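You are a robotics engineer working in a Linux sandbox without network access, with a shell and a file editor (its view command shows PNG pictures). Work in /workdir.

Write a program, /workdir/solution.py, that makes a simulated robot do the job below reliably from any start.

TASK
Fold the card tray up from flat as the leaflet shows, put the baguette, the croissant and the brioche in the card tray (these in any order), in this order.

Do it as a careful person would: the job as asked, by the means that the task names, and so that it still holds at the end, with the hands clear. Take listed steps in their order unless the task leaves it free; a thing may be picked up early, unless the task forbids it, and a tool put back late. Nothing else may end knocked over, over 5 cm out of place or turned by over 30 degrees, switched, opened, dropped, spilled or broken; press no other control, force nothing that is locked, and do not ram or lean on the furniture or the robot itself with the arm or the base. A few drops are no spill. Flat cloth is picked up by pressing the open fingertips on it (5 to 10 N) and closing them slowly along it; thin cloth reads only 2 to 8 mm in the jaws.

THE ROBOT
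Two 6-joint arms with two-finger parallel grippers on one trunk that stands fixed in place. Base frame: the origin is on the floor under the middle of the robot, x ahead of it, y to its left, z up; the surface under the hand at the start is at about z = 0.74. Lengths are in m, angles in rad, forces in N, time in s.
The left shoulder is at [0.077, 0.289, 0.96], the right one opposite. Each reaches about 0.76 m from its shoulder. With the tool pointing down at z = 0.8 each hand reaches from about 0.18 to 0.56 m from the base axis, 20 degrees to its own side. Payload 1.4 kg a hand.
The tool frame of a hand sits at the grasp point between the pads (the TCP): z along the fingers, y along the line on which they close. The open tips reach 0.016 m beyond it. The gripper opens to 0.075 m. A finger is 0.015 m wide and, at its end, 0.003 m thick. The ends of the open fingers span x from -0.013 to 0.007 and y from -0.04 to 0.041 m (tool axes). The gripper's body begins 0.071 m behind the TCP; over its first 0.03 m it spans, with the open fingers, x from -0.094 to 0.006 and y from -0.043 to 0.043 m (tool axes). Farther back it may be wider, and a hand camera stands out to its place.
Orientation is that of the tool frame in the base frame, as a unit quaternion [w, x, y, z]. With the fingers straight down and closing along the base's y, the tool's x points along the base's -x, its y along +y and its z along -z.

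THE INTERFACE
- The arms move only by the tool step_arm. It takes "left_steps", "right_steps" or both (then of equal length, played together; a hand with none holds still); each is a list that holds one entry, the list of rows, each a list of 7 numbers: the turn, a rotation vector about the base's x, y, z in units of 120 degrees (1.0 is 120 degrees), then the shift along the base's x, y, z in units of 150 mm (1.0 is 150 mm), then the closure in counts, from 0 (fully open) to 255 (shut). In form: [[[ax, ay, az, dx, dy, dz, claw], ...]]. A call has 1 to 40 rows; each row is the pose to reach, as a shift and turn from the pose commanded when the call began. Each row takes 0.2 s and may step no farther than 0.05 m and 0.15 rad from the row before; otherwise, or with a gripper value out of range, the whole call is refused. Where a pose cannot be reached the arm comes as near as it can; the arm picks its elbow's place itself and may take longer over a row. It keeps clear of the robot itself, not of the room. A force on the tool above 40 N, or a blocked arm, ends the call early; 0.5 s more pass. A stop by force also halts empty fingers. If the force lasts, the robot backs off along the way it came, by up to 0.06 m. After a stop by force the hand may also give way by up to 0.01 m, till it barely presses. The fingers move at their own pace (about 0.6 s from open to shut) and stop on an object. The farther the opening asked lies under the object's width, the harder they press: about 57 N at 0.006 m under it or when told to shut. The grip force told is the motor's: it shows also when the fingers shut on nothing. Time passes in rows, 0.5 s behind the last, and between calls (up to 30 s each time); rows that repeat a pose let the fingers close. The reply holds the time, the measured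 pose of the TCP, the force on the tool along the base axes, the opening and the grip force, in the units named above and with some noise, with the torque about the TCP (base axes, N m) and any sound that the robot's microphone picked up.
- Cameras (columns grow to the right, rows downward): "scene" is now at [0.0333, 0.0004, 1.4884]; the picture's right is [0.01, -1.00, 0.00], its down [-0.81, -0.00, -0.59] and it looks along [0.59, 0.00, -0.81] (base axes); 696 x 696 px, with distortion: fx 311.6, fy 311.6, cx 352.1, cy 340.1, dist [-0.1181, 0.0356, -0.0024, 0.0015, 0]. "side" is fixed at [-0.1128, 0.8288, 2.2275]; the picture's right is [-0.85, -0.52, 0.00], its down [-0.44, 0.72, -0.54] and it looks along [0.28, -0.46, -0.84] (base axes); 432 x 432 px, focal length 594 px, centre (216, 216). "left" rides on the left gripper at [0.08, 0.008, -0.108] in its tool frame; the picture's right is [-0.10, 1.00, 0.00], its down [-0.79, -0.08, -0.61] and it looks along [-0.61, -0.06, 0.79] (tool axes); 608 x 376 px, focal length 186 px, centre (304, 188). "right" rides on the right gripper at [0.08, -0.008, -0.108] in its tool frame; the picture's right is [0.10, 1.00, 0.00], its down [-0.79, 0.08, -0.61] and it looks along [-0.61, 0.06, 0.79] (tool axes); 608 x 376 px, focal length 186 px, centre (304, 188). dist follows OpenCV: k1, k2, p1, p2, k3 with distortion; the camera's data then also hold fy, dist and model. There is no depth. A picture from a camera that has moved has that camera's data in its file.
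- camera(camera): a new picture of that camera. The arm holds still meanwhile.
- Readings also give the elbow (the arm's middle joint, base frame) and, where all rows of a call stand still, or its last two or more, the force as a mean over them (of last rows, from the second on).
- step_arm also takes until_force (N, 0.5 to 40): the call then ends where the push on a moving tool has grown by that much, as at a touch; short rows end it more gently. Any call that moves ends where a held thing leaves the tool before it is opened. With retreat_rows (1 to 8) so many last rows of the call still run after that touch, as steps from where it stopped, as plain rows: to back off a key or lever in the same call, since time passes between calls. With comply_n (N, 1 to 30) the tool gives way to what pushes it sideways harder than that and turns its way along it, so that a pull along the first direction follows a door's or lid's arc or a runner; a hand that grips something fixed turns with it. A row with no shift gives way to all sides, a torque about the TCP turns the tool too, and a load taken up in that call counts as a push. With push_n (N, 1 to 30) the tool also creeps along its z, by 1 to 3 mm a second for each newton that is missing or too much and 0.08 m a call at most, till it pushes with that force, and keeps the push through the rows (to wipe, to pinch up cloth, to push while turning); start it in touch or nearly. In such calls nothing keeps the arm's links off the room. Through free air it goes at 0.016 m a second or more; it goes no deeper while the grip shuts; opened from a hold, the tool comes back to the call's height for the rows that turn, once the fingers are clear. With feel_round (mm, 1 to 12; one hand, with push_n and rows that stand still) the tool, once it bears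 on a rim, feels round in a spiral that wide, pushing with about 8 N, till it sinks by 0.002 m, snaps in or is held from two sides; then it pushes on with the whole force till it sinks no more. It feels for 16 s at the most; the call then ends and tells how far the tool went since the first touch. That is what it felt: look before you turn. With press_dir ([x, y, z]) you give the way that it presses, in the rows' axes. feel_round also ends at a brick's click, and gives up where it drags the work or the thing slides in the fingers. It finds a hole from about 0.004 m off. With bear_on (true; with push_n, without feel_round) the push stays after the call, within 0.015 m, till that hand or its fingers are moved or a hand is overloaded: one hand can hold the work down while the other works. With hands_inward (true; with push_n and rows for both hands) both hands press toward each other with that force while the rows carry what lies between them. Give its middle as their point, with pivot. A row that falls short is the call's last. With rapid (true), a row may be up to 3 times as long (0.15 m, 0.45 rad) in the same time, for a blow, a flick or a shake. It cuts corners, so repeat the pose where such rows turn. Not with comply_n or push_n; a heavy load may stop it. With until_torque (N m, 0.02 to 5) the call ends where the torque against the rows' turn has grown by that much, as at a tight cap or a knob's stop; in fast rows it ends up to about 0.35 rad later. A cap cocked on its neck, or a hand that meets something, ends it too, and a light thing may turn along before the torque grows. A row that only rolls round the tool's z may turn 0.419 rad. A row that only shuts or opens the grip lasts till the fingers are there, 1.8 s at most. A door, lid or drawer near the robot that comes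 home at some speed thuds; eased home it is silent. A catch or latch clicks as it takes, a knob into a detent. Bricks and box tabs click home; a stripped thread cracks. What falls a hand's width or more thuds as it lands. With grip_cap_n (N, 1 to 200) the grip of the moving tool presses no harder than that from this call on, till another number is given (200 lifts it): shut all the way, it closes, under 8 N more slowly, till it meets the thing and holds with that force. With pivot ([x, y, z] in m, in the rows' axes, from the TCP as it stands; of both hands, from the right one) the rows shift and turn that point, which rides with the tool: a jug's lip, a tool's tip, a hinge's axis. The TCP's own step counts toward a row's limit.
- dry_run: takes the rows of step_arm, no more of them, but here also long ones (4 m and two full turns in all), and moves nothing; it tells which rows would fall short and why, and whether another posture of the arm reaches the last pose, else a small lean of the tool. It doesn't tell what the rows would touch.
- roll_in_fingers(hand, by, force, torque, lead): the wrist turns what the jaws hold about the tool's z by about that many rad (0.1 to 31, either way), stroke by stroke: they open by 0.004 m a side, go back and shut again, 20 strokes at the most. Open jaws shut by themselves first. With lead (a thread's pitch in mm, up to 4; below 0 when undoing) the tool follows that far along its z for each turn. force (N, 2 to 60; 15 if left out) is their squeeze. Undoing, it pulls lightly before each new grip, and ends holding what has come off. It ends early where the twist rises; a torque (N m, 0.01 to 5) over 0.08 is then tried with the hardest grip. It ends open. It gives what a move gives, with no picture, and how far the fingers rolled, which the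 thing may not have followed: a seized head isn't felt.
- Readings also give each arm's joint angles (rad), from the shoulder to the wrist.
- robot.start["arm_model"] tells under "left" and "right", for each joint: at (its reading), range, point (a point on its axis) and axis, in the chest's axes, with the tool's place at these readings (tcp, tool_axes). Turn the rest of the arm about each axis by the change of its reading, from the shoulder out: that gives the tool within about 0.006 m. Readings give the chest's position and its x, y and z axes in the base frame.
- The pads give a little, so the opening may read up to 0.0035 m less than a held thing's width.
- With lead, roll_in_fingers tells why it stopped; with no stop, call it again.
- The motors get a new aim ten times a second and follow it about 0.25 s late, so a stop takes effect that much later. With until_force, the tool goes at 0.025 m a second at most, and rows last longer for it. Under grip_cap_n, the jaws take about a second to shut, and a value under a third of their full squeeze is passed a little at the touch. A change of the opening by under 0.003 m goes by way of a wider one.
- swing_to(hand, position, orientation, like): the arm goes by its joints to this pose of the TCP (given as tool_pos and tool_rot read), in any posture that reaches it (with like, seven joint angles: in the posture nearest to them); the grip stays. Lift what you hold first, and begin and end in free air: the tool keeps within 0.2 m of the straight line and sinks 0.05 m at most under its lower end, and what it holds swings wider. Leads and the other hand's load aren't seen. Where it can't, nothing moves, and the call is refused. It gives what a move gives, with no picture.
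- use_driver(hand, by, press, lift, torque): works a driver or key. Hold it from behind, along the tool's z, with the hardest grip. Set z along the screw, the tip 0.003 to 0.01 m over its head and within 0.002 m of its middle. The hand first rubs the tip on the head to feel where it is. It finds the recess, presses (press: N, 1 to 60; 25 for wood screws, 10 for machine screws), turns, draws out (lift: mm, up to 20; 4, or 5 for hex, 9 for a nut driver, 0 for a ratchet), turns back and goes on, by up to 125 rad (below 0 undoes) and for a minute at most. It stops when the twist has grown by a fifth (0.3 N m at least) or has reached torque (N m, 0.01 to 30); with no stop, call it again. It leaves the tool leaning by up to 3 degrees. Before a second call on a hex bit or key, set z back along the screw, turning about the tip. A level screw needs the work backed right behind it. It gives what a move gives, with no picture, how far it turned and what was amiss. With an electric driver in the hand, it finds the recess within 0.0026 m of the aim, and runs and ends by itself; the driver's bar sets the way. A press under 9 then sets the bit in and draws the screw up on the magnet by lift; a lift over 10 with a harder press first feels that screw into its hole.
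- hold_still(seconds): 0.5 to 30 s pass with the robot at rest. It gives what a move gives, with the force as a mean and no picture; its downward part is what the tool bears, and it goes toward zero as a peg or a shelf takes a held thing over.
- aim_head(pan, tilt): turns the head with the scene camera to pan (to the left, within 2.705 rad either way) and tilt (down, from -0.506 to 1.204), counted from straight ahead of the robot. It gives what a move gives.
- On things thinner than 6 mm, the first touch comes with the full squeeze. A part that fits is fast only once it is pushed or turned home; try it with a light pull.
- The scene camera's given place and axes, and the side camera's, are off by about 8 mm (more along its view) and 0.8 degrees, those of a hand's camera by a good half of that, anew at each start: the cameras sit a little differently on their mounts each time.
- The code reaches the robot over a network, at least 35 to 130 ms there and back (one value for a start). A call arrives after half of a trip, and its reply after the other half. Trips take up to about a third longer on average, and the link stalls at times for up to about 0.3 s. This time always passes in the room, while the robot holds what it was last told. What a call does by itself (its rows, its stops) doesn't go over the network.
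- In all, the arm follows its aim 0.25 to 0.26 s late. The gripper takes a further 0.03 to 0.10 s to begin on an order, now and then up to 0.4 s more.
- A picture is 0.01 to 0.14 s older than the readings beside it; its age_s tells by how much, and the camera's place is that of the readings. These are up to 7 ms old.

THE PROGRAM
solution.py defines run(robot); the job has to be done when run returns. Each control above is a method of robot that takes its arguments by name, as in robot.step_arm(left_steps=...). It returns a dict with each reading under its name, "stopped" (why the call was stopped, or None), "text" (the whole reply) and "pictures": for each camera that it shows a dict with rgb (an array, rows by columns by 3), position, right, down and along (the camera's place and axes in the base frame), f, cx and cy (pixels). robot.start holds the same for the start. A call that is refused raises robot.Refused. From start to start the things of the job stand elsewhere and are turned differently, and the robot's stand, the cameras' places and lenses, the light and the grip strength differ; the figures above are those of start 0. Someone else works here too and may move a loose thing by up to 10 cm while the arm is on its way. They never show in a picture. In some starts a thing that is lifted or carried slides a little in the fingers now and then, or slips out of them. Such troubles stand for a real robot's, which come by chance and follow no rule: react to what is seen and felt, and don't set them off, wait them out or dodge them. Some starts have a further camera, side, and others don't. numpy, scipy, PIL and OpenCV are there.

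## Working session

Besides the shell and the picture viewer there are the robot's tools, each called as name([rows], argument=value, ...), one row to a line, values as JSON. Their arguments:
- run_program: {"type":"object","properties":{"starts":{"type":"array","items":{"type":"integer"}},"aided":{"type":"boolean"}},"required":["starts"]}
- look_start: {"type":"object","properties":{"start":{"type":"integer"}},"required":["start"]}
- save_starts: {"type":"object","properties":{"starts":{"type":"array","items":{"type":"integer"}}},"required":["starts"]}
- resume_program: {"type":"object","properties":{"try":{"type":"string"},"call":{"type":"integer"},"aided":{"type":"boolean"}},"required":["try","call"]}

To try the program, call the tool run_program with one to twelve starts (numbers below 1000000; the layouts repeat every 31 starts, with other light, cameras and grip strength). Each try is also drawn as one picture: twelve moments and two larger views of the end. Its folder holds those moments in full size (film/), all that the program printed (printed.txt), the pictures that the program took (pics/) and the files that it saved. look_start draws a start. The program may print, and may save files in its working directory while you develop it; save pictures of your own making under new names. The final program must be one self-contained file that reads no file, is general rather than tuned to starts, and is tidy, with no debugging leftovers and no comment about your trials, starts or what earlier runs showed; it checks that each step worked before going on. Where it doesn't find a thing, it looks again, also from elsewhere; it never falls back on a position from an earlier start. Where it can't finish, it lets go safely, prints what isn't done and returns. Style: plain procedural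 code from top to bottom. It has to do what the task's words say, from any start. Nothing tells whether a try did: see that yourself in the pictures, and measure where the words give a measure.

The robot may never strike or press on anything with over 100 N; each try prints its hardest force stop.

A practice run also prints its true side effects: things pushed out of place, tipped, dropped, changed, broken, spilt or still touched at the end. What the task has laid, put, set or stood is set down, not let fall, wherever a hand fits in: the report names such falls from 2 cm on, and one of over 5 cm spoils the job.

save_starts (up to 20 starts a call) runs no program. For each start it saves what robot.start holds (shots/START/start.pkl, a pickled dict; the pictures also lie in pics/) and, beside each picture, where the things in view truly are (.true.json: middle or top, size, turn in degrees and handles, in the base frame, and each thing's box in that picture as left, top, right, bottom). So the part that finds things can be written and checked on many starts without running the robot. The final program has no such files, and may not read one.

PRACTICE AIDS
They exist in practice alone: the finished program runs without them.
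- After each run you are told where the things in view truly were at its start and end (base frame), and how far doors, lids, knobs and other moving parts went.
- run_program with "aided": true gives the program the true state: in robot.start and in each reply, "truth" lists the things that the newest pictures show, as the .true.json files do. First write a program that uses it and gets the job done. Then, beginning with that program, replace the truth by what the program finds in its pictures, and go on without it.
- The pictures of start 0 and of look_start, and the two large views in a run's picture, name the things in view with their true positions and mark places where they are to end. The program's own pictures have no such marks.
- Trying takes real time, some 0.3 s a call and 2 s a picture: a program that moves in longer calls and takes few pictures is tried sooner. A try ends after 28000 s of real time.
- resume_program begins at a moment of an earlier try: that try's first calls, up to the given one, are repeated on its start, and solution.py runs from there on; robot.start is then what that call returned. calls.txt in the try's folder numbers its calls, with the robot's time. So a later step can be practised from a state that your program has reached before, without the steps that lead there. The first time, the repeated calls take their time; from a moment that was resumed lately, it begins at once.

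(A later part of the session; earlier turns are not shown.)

```bash
cd /workdir; cat src/e_run.py; cat src/dbg.py
```

```text
# ---------------------------------------------------------------- the job

def begin(robot):
    S.robot, S.standing, S.unsure, S.loading, S.clicks = robot, set(), set(), False, 0
    S.bias, S.head_turned, S.tray, S.board_home, S.missing = np.zeros(3), False, None, None, list(BREADS)
    S.aim, S.goal, S.push, S.wound, S.claw, S.eye, S.white = {}, {}, {}, {}, {}, {}, {}
    S.tilt, S.height = {hand: np.eye(3) for hand in SIDE}, {hand: 0 for hand in SIDE}
    S.angle = {crease[0]: 0 for _, creases in PANELS.values() for crease in creases}
    keep(robot.start)
    for hand in SIDE:
        settle(hand, *measured(hand))
        S.claw[hand] = claw_for(opening(hand))


def back_off():
    """After trouble: lets go of what is held low over the table and takes both hands up."""
    for hand in SIDE:
        p, R = measured(hand)
        settle(hand, p, R)
        if 0.001 < opening(hand) < 0.06 and p[2] < 0.83:
            keep(S.robot.step_arm(**{hand + '_steps': [[[0] * 6 + [claw_for(opening(hand) + 0.015)]] * 5]}))
            S.claw[hand] = claw_for(opening(hand))
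    for hand in SIDE:
        p, R = measured(hand)
        for way in ([0, 0, 0.07], [0.02, 0, 0.07], [-0.02, 0, 0.07]):
            try:
                swing(hand, p + way, R)
                break
            except (Trouble, S.robot.Refused):
                continue


def attempt(step, *args, distance=None):
    """Does a step, with the tray first shifted to the distance if one is given.

    After trouble it looks and begins anew, in the end with the tray at another distance.
    """
    for k, extra in enumerate((0, 0, 0.012, 0.022, 0.006, -0.01)):
        try:
            survey()
            if distance:
                x, nearer, farther = distance
                make_room(x)
                shift(x + extra, *((nearer, farther, 3) if k == 0 else (0.007, 0.011, 2.5)))
            log('STEP', step.__name__, args)  #D
            step(*args)
            S.unsure.clear()
            return
        except (Trouble, S.robot.Refused) as error:
            trouble(step.__name__)  #D
            reason = str(error)
            back_off()
    raise Trouble(reason)


def run(robot):
    begin(robot)
    reasons = []
    try:
        for hand in SIDE:
            swing(hand, *parking(hand))
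        attempt(first_look)
        least = S.edge + S.bias[0] + 0.04
        x = max(0.385, least)
        attempt(fold_wall, -1, distance=(max(0.375, least), 0.007, 0.01))
        attempt(fold_wall, 1, distance=(x, 0.008, 0.022))
        for step, hand in ((fold_ears, 'left'), (fold_ears, 'right'), (fold_end, 'right'), (fold_end, 'left')):
            attempt(step, hand, distance=(x, 0.014, 0.025))
        for step in (clear_up, return_board, load, return_board):
            attempt(step)
    except (Trouble, robot.Refused) as error:
        reasons.append(str(error))
    finally:  #D
        flush()  #D
    undone = ['the tray is not folded'] * (not S.loading) + ['the %s was not seen in the tray' % name for name in S.missing]
    print('Not done: ' + '; '.join(undone + reasons) if undone + reasons else 'Done: the tray is folded and the breads are in it.')
import pickle
np.set_printoptions(precision=4,suppress=True,linewidth=200)
TRUTH={}; DUMP=[]
LOG=[]
def log(*a):
    if not str(a[0]).startswith('   crease'): LOG.append(' '.join(map(str,a)))
CALLS=[0]
def note(r):
    CALLS[0]+=1
    for t in r.get('truth',[]): TRUTH[t['name']]=t
    std=('t:','left_','right_','chest','head pan','stops so far','left joints allow','right joints allow')
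    x=[l[:160] for l in r.get('text','').split('\n') if l and not l.startswith(std)]
    if x and 'left_tool_pos' in r and not r.get('pictures'): log('  NOTE',*x)
def now(n): return TRUTH.get('card tray '+n,{}).get('now',np.nan)
SH={'front wall':'F','back wall':'B','right front ear':'RFe','right back ear':'RBe','left front ear':'LFe','left back ear':'LBe','right outer wall':'Ro','right wall top':'Rt','right inner wall':'Ri','left outer wall':'Lo','left wall top':'Lt','left inner wall':'Li'}
def ang(tag=''):
    T=TRUTH; t=T.get('card tray')
    if t: log('    #%d'%(CALLS[0]-1),tag,'tray',t['centre'],t['yaw'],'tilt',t['tilt'],' '.join(f"{v}={T['card tray '+k]['now']:.0f}" for k,v in SH.items() if 'card tray '+k in T and abs(T['card tray '+k]['now'])>0.5))
def angs():
    T=TRUTH; t=T.get('card tray')
    return t and ' '.join(f"{v}={T['card tray '+k]['now']:.0f}" for k,v in SH.items() if 'card tray '+k in T and abs(T['card tray '+k]['now']-S.__dict__.setdefault('said',{}).get(k,0))>1.2 and not S.said.update({k:T['card tray '+k]['now']}))
def true_angles(T):
    g=lambda n:T.get('card tray '+n,{}).get('now',0); r={}
    for a,an in((1,'back'),(-1,'front')):
        r['wall',a]=g(an+' wall')
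        for b,bn in((1,'left'),(-1,'right')):
            r['ear',a,b]=g(f'{bn} {an} ear'); r['outer',b]=g(bn+' outer wall'); r['top',b]=g(bn+' wall top'); r['inner',b]=g(bn+' inner wall')
    return r
def trayframe():
    t=TRUTH['card tray']; return A(t['centre']),rz((t['yaw']+180)%180-90)
def where(h,at=TIP): return np.round(tip_on_tray(h,at)*1000,1)
def dump(tag,h,c):
    DUMP.append(dict(tag=tag,hand=h,pic=c,meas={a:measured(a) for a in SIDE},eye=dict(S.eye),frame=dict(getattr(S,'frame',{})),truth=dict(TRUTH),angles=dict(S.angle),tilt=dict(S.tilt),loading=S.loading,unsure=set(S.unsure)))
def trouble(*a):
    import sys; log('TROUBLE',*a,sys.exc_info()[1])
def flush(): pickle.dump(DUMP,open('dump.pkl','wb')); open('log.txt','w').write('\n'.join(LOG)+'\n')

def resume(robot,walls=(1,-1),ears=(),ends=(),eye={}):
    begin(robot); S.eye.update(eye); S.loading=len(ends)==2
    for h in SIDE: swing(h, measured(h)[0]+0.01*UP, measured(h)[1])
    for a in walls: S.angle['wall',a]=85; S.standing.add(('wall',a))
    for b in ears: S.angle['ear',1,b]=S.angle['ear',-1,b]=85; S.standing.add(('ears',b))
    for b in ends: S.angle.update({(name, b): 90 for name in ('outer', 'top', 'inner')})
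    survey()
    if eye:
        travel('left', [on_tray('left', A([0, 0, z]), S.tray[1].T @ pointing('left', 15, 10), 0) for z in (0.13, 0.07)])
        c=picture('left'); view=fit_tray(c, eye_pose('left'), tip_on_tray('left'), [0.04] * 3 + [0.01] * 3, 40)[0]
        (p, R), (axes, place), T = measured('left'), S.eye['left'], S.frame['left'][1]; true = view[0].T @ axes
        S.tilt['left'] = R @ (T @ true).T; S.bias=(p + R @ TIP - T @ (view[1] + true @ (TIP - place))-S.tray[0])*[1,1,0]; log('bias',S.bias)
    else: first_look()
    survey()
    ang('resumed')

def seen_picture(guess):
    top,value,poly=S.seen; i,j=((CORNER-guess[:2])/CELL).astype(int)
    im=cv2.polylines(np.uint8(top[...,::-1]).copy(),[np.int32((CORNER-poly)[:,::-1]/CELL)],True,(0,255,0)); cut=(slice(max(i-60,0),i+60),slice(j-60,j+60))
    cv2.imwrite('see_%03d.png'%CALLS[0],np.hstack([im[cut],np.uint8(np.dstack([value[cut]*255]*3))]))
```

```bash
cd /workdir; cat src/b_see.py
```

```text
# ---------------------------------------------------------------- the tray's shape

# Creases: long walls at v = WALL, ears at u = EAR, end walls at u = END, their tops and inner walls beyond.
WALL, EAR, END, TOP, INNER = 0.0885, 0.1084, 0.1108, 0.1548, 0.1597
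HEIGHT, FLAP = 0.0442, 0.0918


def outline(corners, a=1, b=1):
    """Points 4 mm apart round a panel of the flat blank."""
    corners = A(corners) * [a, b]
    sides = [np.linspace(p, q, int(np.linalg.norm(q - p) / 0.004) + 1, endpoint=False)
             for p, q in zip(corners, np.roll(corners, -1, 0))]
    return np.insert(np.vstack(sides), 2, 0.001, axis=1)


def oblong(v0, v1, u0, u1):
    return [(v0, u0), (v1, u0), (v1, u1), (v0, u1)]


def make_panels():
    """Each panel's outline and its creases (name, axis, side, place), from the outermost to the base."""
    ear = [(0.091, EAR), (0.1311, EAR), (0.1271, 0.168), (0.114, 0.1933), (0.095, 0.1933), (0.091, 0.189)]
    panels = {'base': (outline(oblong(-WALL, WALL, -END, END)), [])}
    for a, b in product((1, -1), repeat=2):
        wall, outer, top = (('wall', a), 0, a, WALL), (('outer', b), 1, b, END), (('top', b), 1, b, TOP)
        panels['slot', a, b] = outline(oblong(0.029, 0.066, 0.1043, 0.1083), a, b), []
        panels['wall', a] = outline(oblong(WALL, WALL + HEIGHT, -EAR, EAR), a), [wall]
        panels['ear', a, b] = outline(ear, a, b), [(('ear', a, b), 1, b, EAR), wall]
        panels['outer', b] = outline(oblong(-0.0895, 0.0895, END, TOP), 1, b), [outer]
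        panels['top', b] = outline(oblong(-0.0875, 0.0875, TOP, INNER), 1, b), [top, outer]
        panels['inner', b] = (outline([(-0.087, INNER), (0.087, INNER), (0.0839, 0.2026), (-0.0839, 0.2026)], 1, b),
                              [(('inner', b), 1, b, INNER), top, outer])
    return dict(sorted(panels.items(), key=lambda item: len(item[1][1])))


PANELS = make_panels()


def known():
    """The panels that are not in the midst of being folded."""
    return [name for name, (_, creases) in PANELS.items() if not any(crease[0] in S.unsure for crease in creases)]


def folded(name, angles):
    points, creases = PANELS[name][0].copy(), PANELS[name][1]
    for crease, axis, side, place in creases:
        (c, s), out, z = polar(angles.get(crease, 0)), side * points[:, axis] - place, points[:, 2]
        points[:, axis], points[:, 2] = side * (place + c * out - s * z), s * out + c * z
    return points


# ---------------------------------------------------------------- seeing

def camera_pose(c):
    U, _, V = np.linalg.svd(A([c['right'], c['down'], c['along']], float))
    return U @ V, A(c['position'], float)


def project(c, points, pose=None):
    R, t = pose or camera_pose(c)
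    X = (A(points) - t) @ R.T
    depth = np.maximum(X[..., 2], 1e-3)
    x, y = np.clip(X[..., 0] / depth, -3, 3), np.clip(X[..., 1] / depth, -3, 3)
    if 'dist' in c:
        k1, k2, p1, p2, k3 = c['dist']
        r2 = x * x + y * y
        g = 1 + r2 * (k1 + r2 * (k2 + r2 * k3))
        x, y = x * g + 2 * p1 * x * y + p2 * (r2 + 2 * x * x), y * g + p1 * (r2 + 2 * y * y) + 2 * p2 * x * y
    return np.stack([c['cx'] + c['f'] * x, c['cy'] + c.get('fy', c['f']) * y], -1)


def sample(image, at, outside=0):
    return map_coordinates(image, [at[..., 1], at[..., 0]], order=1, cval=outside)


def silhouette(c, pose, angles, names=PANELS, border=0):
    """Where the tray should look like card. Its outside does so only by its hue: it takes on some colour from the table."""
    mask, faces = np.zeros(A(c['rgb'].shape[:2]) + 2 * border, np.uint8), []
    for name in names:
        points = folded(name, angles)
        middle = points.mean(0)
        normal = np.cross(points[0] - middle, points[len(points) // 4] - middle)
        steep = abs(normal[2]) < 0.7 * np.linalg.norm(normal)
        outside = steep and (normal[:2] @ middle[:2]) * (normal @ (pose[1] - middle)) > 0
        faces.append((steep / np.linalg.norm(pose[1] - middle), points, int(S.loading or name[0] != 'slot' and not outside)))
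    for _, points, white in sorted(faces, key=lambda face: face[0]):
        cv2.fillPoly(mask, [np.int32((project(c, points, pose) + border) * 16)], white, shift=4)
    return mask.astype(np.float32)


def white_of(rgb, mask):
    inside = rgb[mask > 0].astype(np.float32)
    if len(inside) < 200:
        raise Trouble('the tray is not in view')
    return np.median(inside[inside[:, 2] >= np.percentile(inside[:, 2], 70)], 0)


def warmth(tint):
    return (tint[..., 0] - tint[..., 2]) / (tint[..., 0] + tint[..., 2] + 0.05)


def materials(c):
    """How much each pixel looks like card and like wood, and a level that steps from the one to the other.

    The finished tray is dim and takes on some of the bread's colour, so there only the hue tells.
    """
    tint = c['rgb'] / c['white']
    hue = warmth(tint)
    if S.loading:
        wood = np.clip((hue - 0.15) / 0.07, 0, 1)
        return 1 - wood, wood * (hue < 0.36), -2 * np.clip(hue, 0.1, 0.26)
    wood = np.clip((hue - 0.07) / 0.08, 0, 1)
    return (1 - wood) * np.clip((tint[..., 2] - 0.3) / 0.15, 0, 1), wood, tint[..., 2] - 0.45 * tint[..., 0]


def crust(rgb, white):
    """How much each pixel looks like bread, which is redder than the wood."""
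    redness = np.log((rgb[..., 0] / white[0] + 0.04) / (rgb[..., 2] / white[2] + 0.04))
    return np.float32(np.clip((redness - np.median(redness[redness > 0.25]) - 0.1) / 0.15, 0, 1))


def slide(c, pose, angles, evidence, reach):
    """The camera's pose, turned so that the tray's silhouette covers the most card and the least wood.

    With the finished tray only the rim counts, and small turns are preferred: the floor has the same hue as the card.
    """
    mask, evidence = (cv2.resize(image, None, fx=0.5, fy=0.5, interpolation=cv2.INTER_AREA)
                      for image in (silhouette(c, pose, angles, border=reach), evidence))
    if S.loading:
        mask -= cv2.blur(mask, (13, 13))
    score = cv2.matchTemplate(mask, evidence, cv2.TM_CCORR)
    if S.loading:
        score *= 1 - 0.25 * np.sum((2 * np.indices(score.shape) / reach - 1) ** 2, 0)
    shift = 2 * A(cv2.minMaxLoc(score)[3]) - reach
    return turn_of(A([shift[1], -shift[0], 0]) / c['f'] * 0.8) @ pose[0], pose[1]


def edges(c, pose, angles, wood, level, reach):
    """For the outline points on the silhouette: which they are, where the edge is seen, and its normal."""
    mask = silhouette(c, pose, angles)
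    shape = [folded(name, angles) for name in known()]
    points, ahead = np.vstack(shape), np.vstack([np.roll(part, -1, 0) for part in shape])
    at, way = project(c, points, pose), project(c, ahead, pose) - project(c, points, pose)
    way /= np.linalg.norm(way, axis=1, keepdims=True) + 1e-9
    normal = way[:, ::-1] * [1, -1]
    side = np.round(sample(mask, at - 2 * normal, np.nan) - sample(mask, at + 2 * normal, np.nan))
    index = np.nonzero((abs(side) == 1) & ((points - pose[1]) @ pose[0][2] > 0.03))[0]
    at, way, normal = at[index], way[index], normal[index] * side[index, None]
    steps = np.arange(-reach - 1.5, reach + 1.6, 0.5)
    line = at[:, None] + steps[:, None] * normal[:, None]
    profile = sum(sample(level, line + k * way[:, None], np.nan) for k in (-1, 0, 1)) / 3
    parts = (sample(wood, line + normal[:, None])[:, 4:] > 0.4) & (sample(wood, line - 1.5 * normal[:, None])[:, :-4] < 0.9)
    drop = np.nan_to_num(profile[:, :-4] - profile[:, 4:]) * parts
    rows, best = np.arange(len(index)), np.clip(drop.argmax(1), 1, drop.shape[1] - 2)
    a, b, d = (drop[rows, best + k] for k in (-1, 0, 1))
    offset = steps[best + 2] + 0.25 * np.clip((a - d) / np.minimum(a - 2 * b + d, -1e-6), -2, 2)
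    good = b > 0.08
    return index[good], (at + offset[:, None] * normal)[good], normal[good]


def fit_tray(c, pose, pivot, spread, reach, hidden=()):
    """The camera's pose in the tray frame and the creases' angles, or None.

    The camera may turn about the pivot and shift by about spread. What the hidden shapes cover is left out.
    """
    c['white'] = white_of(c['rgb'], silhouette(c, pose, S.angle))
    card, wood, level = materials(c)
    for points, image in product(hidden, (card, wood)):
        cv2.fillConvexPoly(image, np.int32(hull_of(project(c, points, pose))), 0)
    loose = [name for name, angle in S.angle.items() if name[0] in ('wall', 'ear') and angle and not S.loading]

    def guess(x):
        Q = turn_of(x[:3])
        return (pose[0] @ Q.T, pivot + Q @ (pose[1] - pivot) + x[3:6]), {
            **S.angle, **{name: S.angle[name] + change for name, change in zip(loose, x[6:])}}

    def misses(x):
        view, bent = guess(x)
        points = np.vstack([folded(name, bent) for name in known()])[index]
        return np.sum((project(c, points, view) - seen) * normal, 1)

    def cost(x):
        miss = misses(x) / softness
        return np.r_[np.sign(miss) * np.sqrt(np.log1p(miss ** 2)), x / scale]

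    scale = np.r_[spread, [5] * len(loose)]
    x, view = np.zeros(len(scale)), slide(c, pose, S.angle, np.float32(0.4 * card - wood), reach)
    for width, softness in ((10, 5), (10, 1.7), (7, 1.2), (4, 0.7), (2.5, 0.5)):
        index, seen, normal = edges(c, view, guess(x)[1], wood, level, width)
        x = least_squares(cost, x, x_scale=scale, max_nfev=12).x
        view = guess(x)[0]
    mask = cv2.erode(silhouette(c, *guess(x), known()), np.ones((5, 5)))
    log('   fit',(abs(misses(x)) < 1).sum(),len(index),round(float((mask * wood).sum() / (mask * card).sum()),3),np.degrees(x[:3]).round(1),(x[3:6]*1000).round(1),x[6:].round())  #D
    S.dbg=guess(x),seen  #D
    enough = 120 if c['name'] == 'scene' else 5 if hidden else 40
    foreign = 0.2 if hidden else 1.5 if S.loading else 0.06
    if (abs(misses(x)) < 1).sum() < enough or (mask * wood).sum() > foreign * (mask * card).sum():
        return None
    return guess(x)


def apex(rgb, guess):
    """The pixel at the end of a dark finger that points up in the picture."""
    x, y = int(guess[0]) - 25, int(guess[1]) - 25
    patch = cv2.resize(rgb[y:y + 55, x:x + 50].max(2).astype(np.float32), None, fx=6, fy=6, interpolation=cv2.INTER_CUBIC)
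    dark = patch < (np.percentile(patch[-40:], 10) + np.percentile(patch[:90], 50)) / 2
    labels = cv2.connectedComponents(dark.astype(np.uint8))[1]
    rows, columns = np.nonzero(labels == np.bincount(labels[-3], dark[-3]).argmax())
    return A([x, y]) + (A([columns[rows < rows.min() + 9].mean(), rows.min()]) + 0.5) / 6 - 0.5


def calibrate(hand):
    """Finds where the camera sits on the hand from the open fingertips in its pictures."""
    (p, R), shots = S.goal[hand], []
    for offset in (0.014, -0.014, 0):
        go(hand, [target(p + [0, offset, 0], R, 0)], least=3)
        shots.append(picture(hand))
    c, brightest = shots[-1], np.max([shot['rgb'] for shot in shots], 0)
    (p, R), (axes, place) = measured(hand), camera_pose(c)
    axes, place = axes @ R, R.T @ (place - p)
    tips = A([[0.006, side * (opening(hand) / 2 + 0.002), 0.016] for side in (-1, 1)])
    seen = A([apex(brightest, guess) for guess in project(c, tips, (axes, place))])
    shift = least_squares(lambda x: (project(c, tips, (axes, place + x)) - seen).ravel(), np.zeros(3), x_scale=0.001).x
    log('calib', hand, shift)  #D
    S.eye[hand] = axes, place + shift * (np.linalg.norm(shift) < 0.016)
    return c


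def eye_pose(hand):
    """The hand camera's pose in the tray frame."""
    (axes, place), R = S.eye[hand], axes_on_tray(hand)
    return axes @ R.T, tip_on_tray(hand) + R @ (place - TIP)


def locate(hand, hidden=()):
    """Finds, with the hand's camera, where the tray lies by this hand's readings and how they tilt the tool."""
    c = picture(hand) if hand in S.eye else calibrate(hand)
    spread = [0.005] * 6 if hand in S.white else [0.04] * 3 + [0.01] * 3
    if S.loading:
        spread = [0.003] * 3 + [0.005, 0.005, 0.001]
    dump('locate', hand, c)  #D
    fit = fit_tray(c, eye_pose(hand), tip_on_tray(hand), spread, 40, hidden)
    if fit is None:
        raise Trouble('the tray is not where it was')
    view, S.white[hand] = fit[0], c['white']
    (p, R), (axes, place), T = measured(hand), S.eye[hand], S.frame[hand][1]
    true = view[0].T @ axes
    S.tilt[hand] = R @ (T @ true).T
    S.frame[hand] = p + R @ TIP - T @ (view[1] + true @ (TIP - place)), T
    if not S.loading:
        S.height[hand] = S.frame[hand][0][2] - S.tray[0][2]
    log('  locate', hand, S.frame[hand][0], np.degrees(vector_of(S.tilt[hand])).round(1))  #D
    return c


# ---------------------------------------------------------------- the table from the head camera

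TABLE, CELL, CORNER, CELLS = 0.74, 0.0025, A([1.0, 0.8]), (360, 600)
GRID = CORNER - np.moveaxis(np.indices(CELLS), 0, -1) * CELL
ANYWHERE = (0, 0), np.inf
BOARD = A(oblong(-0.12, 0.12, -0.105, 0.105))
GLANCES = [(0, 0), (-0.25, -0.1), (0.25, 0.1), (0, 0.2)]


def top_view(c, z, pose=None):
    """The picture laid on the level z: rows run toward the robot, columns to its right."""
    pixels = project(c, np.insert(GRID, 2, z, axis=2), pose).astype(np.float32)
    return cv2.remap(c['rgb'], pixels[..., 0], pixels[..., 1], cv2.INTER_LINEAR).astype(np.float32)


def turned(polygon, yaw):
    return polygon @ rz(yaw)[:2, :2].T


def disk(radius):
    return cv2.getStructuringElement(cv2.MORPH_ELLIPSE, (2 * radius + 1, 2 * radius + 1))


def hull_of(points):
    return cv2.convexHull(np.float32(points[:, :2]))[:, 0]


def footprint(angles):
    """The tray's outline from above when it is folded by these angles."""
    return hull_of(np.vstack([folded(name, angles) for name in PANELS]))


def search(value, polygon, yaws, rim, near):
    """Score, place and turn at which the value just inside the polygon most exceeds that just outside."""
    half, best = int(np.linalg.norm(polygon, axis=1).max() / CELL) + rim + 2, (-np.inf,)
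    far = np.linalg.norm(GRID - near[0], axis=2) > near[1]
    for yaw in yaws:
        inside = np.zeros((2 * half + 1, 2 * half + 1), np.uint8)
        cv2.fillPoly(inside, [np.int32((half - turned(polygon, yaw)[:, ::-1] / CELL) * 16)], 1, shift=4)
        inner, outer = inside - cv2.erode(inside, disk(rim)), cv2.dilate(inside, disk(rim)) - inside
        score = cv2.filter2D(value, -1, inner / inner.sum() - outer / outer.sum(), borderType=cv2.BORDER_REPLICATE)
        score[far] = -1
        if score.max() > best[0]:
            best = float(score.max()), GRID.reshape(-1, 2)[score.argmax()], yaw
    return best


def find_shape(value, polygon, near=ANYWHERE):
    yaw = search(value, polygon, range(-90, 90, 6), 5, near)[2]
    return search(value, polygon, range(yaw - 5, yaw + 6), 3, near)


def parking(hand):
    return A([0.2, SIDE[hand] * 0.5, 0.92]), rz(SIDE[hand] * 30) @ DOWN


def park(hand):
    p, R = S.goal[hand]
    if np.linalg.norm(p - parking(hand)[0]) > 0.01:
        travel(hand, [target([*p[:2], max(p[2], 0.88)], R), target(*parking(hand))])


def survey(first=0):
    """Finds the tray, the table's front edge and the bread board, with both hands out of the way.

    The head takes one glance after another, from the given one on, till it sees the tray.
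    """
    for hand in SIDE:
        park(hand)
    for pan, tilt in GLANCES[first:] + GLANCES[:first]:
        if pan or tilt or S.head_turned:
            keep(S.robot.aim_head(pan=pan, tilt=0.94 + tilt))
            S.head_turned = bool(pan or tilt)
        c = picture('scene')
        dump('scene', None, c)  #D
        c['position'] = A(c['position']) + S.bias
        top, (axes, place) = np.log(top_view(c, TABLE + 0.03 * S.loading) + 8), camera_pose(c)
        top -= np.median(top[100:280, 150:450], (0, 1))
        pale, grey = np.clip(top[..., 2], 0, 0.7), np.clip(top[..., 2] - top[..., 0], 0, 0.4)
        near = (S.tray[0][:2], 0.17 + 0.5 * abs(tilt)) if S.tray else ANYWHERE
        _, origin, yaw = find_shape(grey + pale * (not S.loading), footprint(S.angle), near)
        origin, T = np.r_[origin, TABLE + 0.001], rz(yaw)
        spread = [0.002, 0.002, 0.1, 0.03, 0.03, 0.0002 if S.tray else 0.008]
        fit = fit_tray(c, (axes @ T, T.T @ (place - origin)), np.zeros(3), spread, 16)
        if fit is not None:
            break
    else:
        raise Trouble('the tray is not to be seen')
    view = fit[0]
    T = axes.T @ view[0]
    origin = place - T @ view[1]
    c['position'] += UP * (TABLE + 0.001 - origin[2])
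    if not S.tray:
        S.bias[2] = TABLE + 0.001 - origin[2]
    S.tray = np.r_[origin[:2], TABLE + 0.001], rz(yaw_of(T))
    S.frame = {hand: (S.tray[0] + S.height[hand] * UP, S.tray[1]) for hand in SIDE}
    wood = np.clip(warmth(top_view(c, TABLE) / c['white']), 0, 0.3)[:, 170:470]
    S.edge = CORNER[0] - CELL * (np.sort(wood[220:-4] - wood[224:], 1)[:, 120:280].mean(1).argmax() + 221.5)
    top = top_view(c, TABLE + 0.012)
    red = np.log(top[..., 0] + 5)
    dark = np.clip(np.median(red[warmth(top / c['white']) > 0.3]) - red, 0.1, 0.6)
    S.board = find_shape(np.maximum(np.float32(dark * (1 + (warmth(top / c['white']) > 0.03))), crust(top, c['white'])), BOARD)[1:]
    log('survey', S.tray[0], round(yaw_of(T), 1), 'edge', round(S.edge, 3), 'board', S.board, TRUTH.get('wooden bread board', {}).get('centre')); ang()  #D
    return c
```

```bash
cd /workdir; cat src/d_bread.py; cat mk.sh
```

```text
# ---------------------------------------------------------------- the bread

# Length, width and height of each bread, from the longest down, and its place (v, u) in the tray.
BREADS = {'baguette': (0.18, 0.044, 0.037), 'croissant': (0.111, 0.049, 0.037), 'brioche': (0.055, 0.055, 0.046)}
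BERTHS = {'baguette': (0.043, 0), 'croissant': (-0.036, 0.035), 'brioche': (-0.036, -0.063)}
SQUEEZE = {'baguette': 6, 'croissant': 4, 'brioche': 4}
CARRY = 0.088


def loaf(name, yaw):
    """Points on a bread's crust, from its middle."""
    (c, s), (cross, up) = polar(np.arange(0, 181, 12)), polar(np.arange(0, 360, 20))
    girth = abs(s) ** (0.55 if name == 'baguette' else 1)
    points = np.stack(np.broadcast_arrays(c[:, None], np.outer(girth, cross), np.outer(girth, up)), -1)
    return (points.reshape(-1, 3) * BREADS[name] / 2) @ rz(yaw).T


def to_tray(place):
    return (place - S.tray[0]) @ S.tray[1]


def support(place):
    """The height of what a thing at this place of the tray frame lies on."""
    board = turned((S.tray[0] + S.tray[1] @ place)[:2] - S.board[0], -S.board[1])
    return 0.011 if (abs(board) < BOARD[2]).all() else 0


def find_breads(c):
    """Middle and turn, in the tray frame, of each bread that the head camera shows."""
    level, eye, found = TABLE + 0.03, A(c['position']), {}
    value = cv2.morphologyEx(crust(top_view(c, level), c['white']), cv2.MORPH_CLOSE, disk(2))
    value[GRID[..., 0] < S.edge - 0.03] = 0
    for name in BREADS:
        shape = hull_of(loaf(name, 0))
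        score, place, yaw = find_shape(value, shape)
        log('  bread', name, round(score, 2), place, yaw, TRUTH.get(name, {}).get('centre'), TRUTH.get(name, {}).get('yaw'))  #D
        if score > 0.25:
            cv2.fillPoly(value, [np.int32((CORNER - place - turned(shape * [1.1, 1.25], yaw))[:, ::-1] / CELL)], 0)
            height = support(to_tray(np.r_[place, level])) + BREADS[name][2] / 2
            place = eye + (np.r_[place, level] - eye) * (eye[2] - S.tray[0][2] - height) / (eye[2] - level)
            found[name] = to_tray(place), yaw - yaw_of(S.tray[1])
    return found


def see_bread(hand, c, middle, shape, reach, twist):
    """Middle and turn of the bread of this shape that the hand's camera should show within reach of here.

    The nearer it is to the camera, the larger it looks, so several sizes are tried.
    """
    (origin, T), (axes, eye) = S.tray, eye_pose(hand)
    points, guess = middle + shape, origin + T @ middle
    shadow = eye + (points - eye) * ((eye[2] - middle[2]) / (eye[2] - points[:, 2]))[:, None]
    top = top_view(c, guess[2], (axes @ T.T, origin + T @ eye))
    dump('bread', hand, c)  #D
    value = cv2.morphologyEx(crust(top, S.white[hand]), cv2.MORPH_CLOSE, disk(2))
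    value[~top.any(2)] = 0.4
    polygon, turns = hull_of((shadow - middle) @ T.T), range(-twist, twist + 1, 3)
    score, place, turn, size = max((search(value, size * polygon, turns, 3, (guess[:2], reach)) + (size,)
                                    for size in (0.94, 1, 1.06, 1.12, 1.2)), key=lambda found: found[0])
    S.seen = top, value, turned(size * polygon, turn) + place  #D
    seen_picture(guess)  #D
    log('  see', round(score, 2), size, (place - guess[:2]) * 1000, turn, place)  #D
    if score < 0.22:
        raise Trouble('a bread is not where it was')
    place = to_tray(np.r_[place, guess[2]])
    return np.r_[(eye + (place - eye) / np.sqrt(size))[:2], middle[2]], turn


def in_tray(name, middle, yaw):
    return (abs(middle + 0.85 * loaf(name, yaw))[:, :2] < [WALL, EAR]).all()


def elbow_room(name, breads, yaw):
    """How far the open fingers round a bread stay from the other breads and from the tray's walls."""
    fingers = breads[name][0][:2] + turned(A(oblong(-0.01, 0.01, -0.04, 0.04)), yaw)
    others = [hull_of(middle + loaf(other, turn)) for other, (middle, turn) in breads.items() if other != name]
    return min(min([-cv2.pointPolygonTest(other, finger.tolist(), True) for other in others]
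                   + [abs(cv2.pointPolygonTest(np.float32(oblong(-WALL, WALL, -EAR, EAR)), finger.tolist(), True))])
               for finger in fingers)


def berth_for(name, breads):
    """The middle of a bread once it is in the tray: its own place, or the nearest one that is free."""
    others = [hull_of(middle + loaf(other, turn)) for other, (middle, turn) in breads.items()
              if other != name and in_tray(other, middle, turn)]
    shape, slack = hull_of(loaf(name, 90)), EAR - 0.017 - BREADS[name][0] / 2

    def cost(place):
        room = min([0.012] + [-cv2.pointPolygonTest(other, point.tolist(), True) for other in others for point in place + shape])
        return np.linalg.norm(place - BERTHS[name]) - 30 * room

    places = [A(place) for place in product(np.linspace(-0.045, 0.045, 7), np.linspace(-slack, slack, 9))]
    return np.r_[min([A(BERTHS[name])] + places, key=cost), 0.001 + BREADS[name][2] / 2]


def tips_round(name, middle, R, width, deepest=0.016):
    """Where the fingertips belong round a bread: past its middle, but clear of what it lies on."""
    depth = (BREADS[name][2] / 2 - 0.002 - width / 2 * abs(R[2, 1])) / -R[2, 2]
    return middle + min(depth, deepest) * R[:, 2]


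def reaches(hand, name, middle, tilts):
    """Those of the tool's tilts (turn, pitch, roll) that reach a bread there and high above it, with a cost for stretching."""
    found = []
    for turn, pitch, roll in tilts:
        R = rz(turn) @ ry(pitch) @ rx(roll) @ DOWN
        targets = [on_tray(hand, tips_round(name, middle, R, 0.05) + z * UP, R) for z in (-0.005, CARRY + 0.01)]
        joints, stretch = zip(*(inverse(hand, *aim[:2]) for aim in targets))
        if max(stretch) < 0.92 and abs(A(joints)[:, 5]).max() < 1.85 and shapes(hand, targets, 0.92, False) is not None:
            found.append((15 * max(max(stretch) - 0.78, 0), turn, pitch, roll))
    return A(found).reshape(-1, 4).T


def best_grip(breads, name, hand):
    """Cost, the tool's axes at the bread and in the tray, and the bread's place there; None if the hand does not reach."""
    (middle, yaw), berth = breads[name], berth_for(name, breads)
    turns = range(0, 360, 20) if name == 'brioche' else (yaw, yaw + 180)
    tight = {turn: 200 * max(0.012 - elbow_room(name, breads, turn), 0) for turn in turns}
    take = reaches(hand, name, middle, product(turns, range(-48, 49, 8), range(-24, 25, 6)))
    leave = reaches(hand, name, berth, product((90, -90), range(-40, 41, 8), range(-18, 19, 6)))
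    if not take.size or not leave.size:
        return None
    cost = (take[0] + [tight[turn] for turn in take[1]] + (take[2] / 30) ** 2 + (take[3] / 15) ** 2)[:, None]
    cost = cost + leave[0] + (leave[2] / 60) ** 2 + (leave[3] / 40) ** 2
    cost += ((take[2, :, None] - leave[2]) / 12) ** 2 + ((take[3, :, None] - leave[3]) / 20) ** 2
    i, j = np.unravel_index(cost.argmin(), cost.shape)
    log('  option', name, hand, round(cost.min(), 2), take[:, i].round(1), leave[:, j].round(1))  #D
    return cost.min(), *(rz(turn) @ ry(pitch) @ rx(roll) @ DOWN for _, turn, pitch, roll in (take[:, i], leave[:, j])), berth


def ferry(hand, place, R, **how):
    """Takes the hand to a place of the tray frame, round the near side of the table and with the wrist turning the free way."""
    start, end = S.goal[hand], on_tray(hand, place, R)
    middle = (start[0] + end[0]) / 2
    middle[0] = min(middle[0], max(S.tray[0][0], 0.36))
    axes = forward(hand, (inverse(hand, *start)[0] + inverse(hand, *end[:2])[0]) / 2)[1]
    far = np.linalg.norm(start[0] - end[0]) > 0.12 or np.linalg.norm(vector_of(start[1] @ end[1].T)) > 1.2
    return go(hand, [target(middle, axes), end] if far else [end], **how)


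def touch_down(hand, place, R):
    """Lowers the fingertips until they, or what they hold, touch; how far above the place that is."""
    go(hand, [on_tray(hand, place - 0.012 * R[:, 2], R)], step=0.012)
    go(hand, [on_tray(hand, place - 0.002 * UP, R, push=-4 * UP)], least=4)
    log('  touch', where(hand), place * 1000, round(opening(hand), 4), S.last[hand + '_wrist_force'])  #D
    return tip_on_tray(hand)[2] - place[2]


def still_held(hand, name, reply):
    if reply['stopped'] or not 0.02 < opening(hand) < 0.068:
        raise Trouble('the %s is not in the fingers' % name)


def sight(hand, name, breads):
    """Brings the open fingers over a bread and puts its place right by what they see; gives the grip for it."""
    for _ in range(4):
        grip, (middle, yaw) = best_grip(breads, name, hand), breads[name]
        if grip is None:
            raise Trouble('the %s is out of reach' % name)
        above = middle - 0.05 * grip[1][:, 2]
        ferry(hand, A([*above[:2], CARRY + 0.01]), grip[1], step=0.04, twist=0.13)
        go(hand, [on_tray(hand, above, grip[1], 0)], least=4)
        seen, turn = see_bread(hand, picture(hand), middle, loaf(name, yaw), 0.045, 0 if name == 'brioche' else 24)
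        log('    true', TRUTH.get(name, {}).get('centre'), TRUTH.get(name, {}).get('yaw'))  #D
        breads[name] = seen, yaw + turn
        if np.linalg.norm(seen - middle) < 0.012:
            return rz(turn) @ grip[1], *grip[2:]
    raise Trouble('the %s does not lie still' % name)


def pick(hand, name, middle, yaw, R):
    """Lowers the fingers round a bread, looks again and grips it gently; gives where the fingertips are."""
    go(hand, [on_tray(hand, middle - 0.045 * R[:, 2], R)], least=2)
    above = touch_down(hand, tips_round(name, middle, R, 0.075, 0.03), R)
    if above > 0.018:
        raise Trouble('the fingers do not get round the %s' % name)
    middle = middle + (above + 0.002) * UP
    middle = see_bread(hand, picture(hand), middle, loaf(name, yaw), 0.02, 0 if name == 'brioche' else 9)[0]
    place = tips_round(name, middle, R, BREADS[name][1])
    go(hand, [on_tray(hand, tip_on_tray(hand) + 0.002 * UP, R), on_tray(hand, place, R)], least=2)
    go(hand, [on_tray(hand, place, R, 255)], least=8, grip_cap_n=SQUEEZE[name])
    for _ in range(8):
        width = opening(hand)
        reply = keep(S.robot.hold_still(seconds=0.6))
        log('  gripped', where(hand), opening(hand), S.last[hand + '_gripper_force'])  #D
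        if width - opening(hand) < 0.001:
            break
    still_held(hand, name, reply)
    axes = axes_on_tray(hand)
    S.held = axes.T @ (middle - tip_on_tray(hand)) * [1, 0, 1], loaf(name, yaw) @ axes
    return place


def let_go(hand, R):
    place, width = tip_on_tray(hand), opening(hand) + 0.016
    go(hand, [on_tray(hand, place, R, push=-UP)], least=2)
    for _ in range(4):
        go(hand, [on_tray(hand, place, R, claw_for(width))], least=4)
        if opening(hand) > min(width, 0.075) - 0.003:
            break
    log('  let go', opening(hand), S.last[hand + '_gripper_force'])  #D
    go(hand, [on_tray(hand, place - 0.05 * R[:, 2], R), on_tray(hand, place + 0.11 * UP - 0.02 * R[:, 2], R)], step=0.015)


def put(hand, name, berth, R, others):
    """Looks at the tray and at how the bread sits in the fingers, and sets it down on the tray's floor."""
    offset, shape = S.held
    still_held(hand, name, ferry(hand, A([*(berth - R @ offset)[:2], CARRY]), R, step=0.025, twist=0.1))
    for again in range(3):
        c = locate(hand, others + [tip_on_tray(hand) + (offset + 1.3 * shape) @ axes_on_tray(hand).T])
        tip, axes = tip_on_tray(hand), axes_on_tray(hand)
        middle, turn = see_bread(hand, c, tip + axes @ offset, shape @ axes.T, BREADS[name][0] / 10 + 0.006 * again, 6)
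        offset = axes.T @ (middle - tip)
        place, R = berth - rz(-turn) @ R @ offset, rz(-turn) @ R
        shape = shape @ (axes.T @ rz(turn) @ axes).T
        still_held(hand, name, go(hand, [on_tray(hand, A([*place[:2], z]), R) for z in (CARRY, 0.06, 0.03)], step=0.012, least=2))
        if touch_down(hand, place, R) < 0.014:
            return let_go(hand, R)
        still_held(hand, name, go(hand, [on_tray(hand, A([*place[:2], CARRY]), R)], step=0.015))
    raise Trouble('the %s does not go down in the tray' % name)


def put_back(hand, place, R):
    """Sets a bread that is still in the fingers down where it was picked up or, failing that, right below the hand."""
    for again in range(4):
        if not 0.02 < opening(hand) < 0.068:
            return
        tip, axes = tip_on_tray(hand), axes_on_tray(hand)
        try:
            if again > 1:
                place, R = A([*tip[:2], support(tip) + 0.004]), axes
            elif np.linalg.norm((tip - place)[:2]) > 0.02:
                go(hand, [on_tray(hand, A([*tip[:2], CARRY]), axes)])
                ferry(hand, A([*place[:2], CARRY]), R, step=0.025, twist=0.1)
            touch_down(hand, place, R)
            return let_go(hand, R)
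        except (Trouble, S.robot.Refused):
            settle(hand, *measured(hand))


def move_bread(breads, name, hand):
    """Takes a bread to the tray; if it cannot be put in, it goes back to where it was."""
    if hand not in S.white:
        travel(hand, [on_tray(hand, z * UP, pointing(hand, 15, 10), 0) for z in (0.13, 0.09)])
        locate(hand)
    take, leave, berth = sight(hand, name, breads)
    place = pick(hand, name, *breads[name], take)
    others = [middle + 1.15 * loaf(other, yaw) for other, (middle, yaw) in breads.items()
              if other != name and in_tray(other, middle, yaw)]
    try:
        still_held(hand, name, go(hand, [on_tray(hand, A([*place[:2], CARRY]), take)], step=0.015))
        put(hand, name, berth, leave, others)
    except (Trouble, S.robot.Refused):
        put_back(hand, place, take)
        raise


def load():
    """Puts the breads in the tray one by one, and draws the board nearer for those that are too far away.

    It looks anew before each, and from elsewhere if it finds none to take.
    """
    tries, glance = {name: k / 2 for k, name in enumerate(BREADS)}, 0
    for _ in range(18):
        breads = find_breads(survey(glance))
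        S.missing = [name for name in BREADS if name not in breads or not in_tray(name, *breads[name])]
        waiting = [name for name in S.missing if name in breads]
        grips = {(name, hand): best_grip(breads, name, hand) for name, hand in product(waiting, SIDE)}
        costs = {key: grip[0] + 2 * tries[key[0]] + (key[1] == 'left') / 4 for key, grip in grips.items() if grip}
        too_far = max([0] + [(S.tray[0] + S.tray[1] @ breads[name][0])[0] - 0.61 for name in waiting if support(breads[name][0])])
        glance = 0 if costs or too_far > 0.04 else glance + 1
        if not S.missing or glance == len(GLANCES):
            return
        try:
            if too_far > 0.04 and min(costs.values(), default=np.inf) > 5.5:
                move_board(A([-too_far, -0.01]))
            elif costs:
                name, hand = min(costs, key=costs.get)
                tries[name] += 1
                log('BREAD', name, hand)  #D
                move_bread(breads, name, hand)
        except (Trouble, S.robot.Refused):
            trouble()  #D
            back_off()
#!/bin/sh
cd /workdir; cat "$@" > solution.py; python3 -m py_compile solution.py
```

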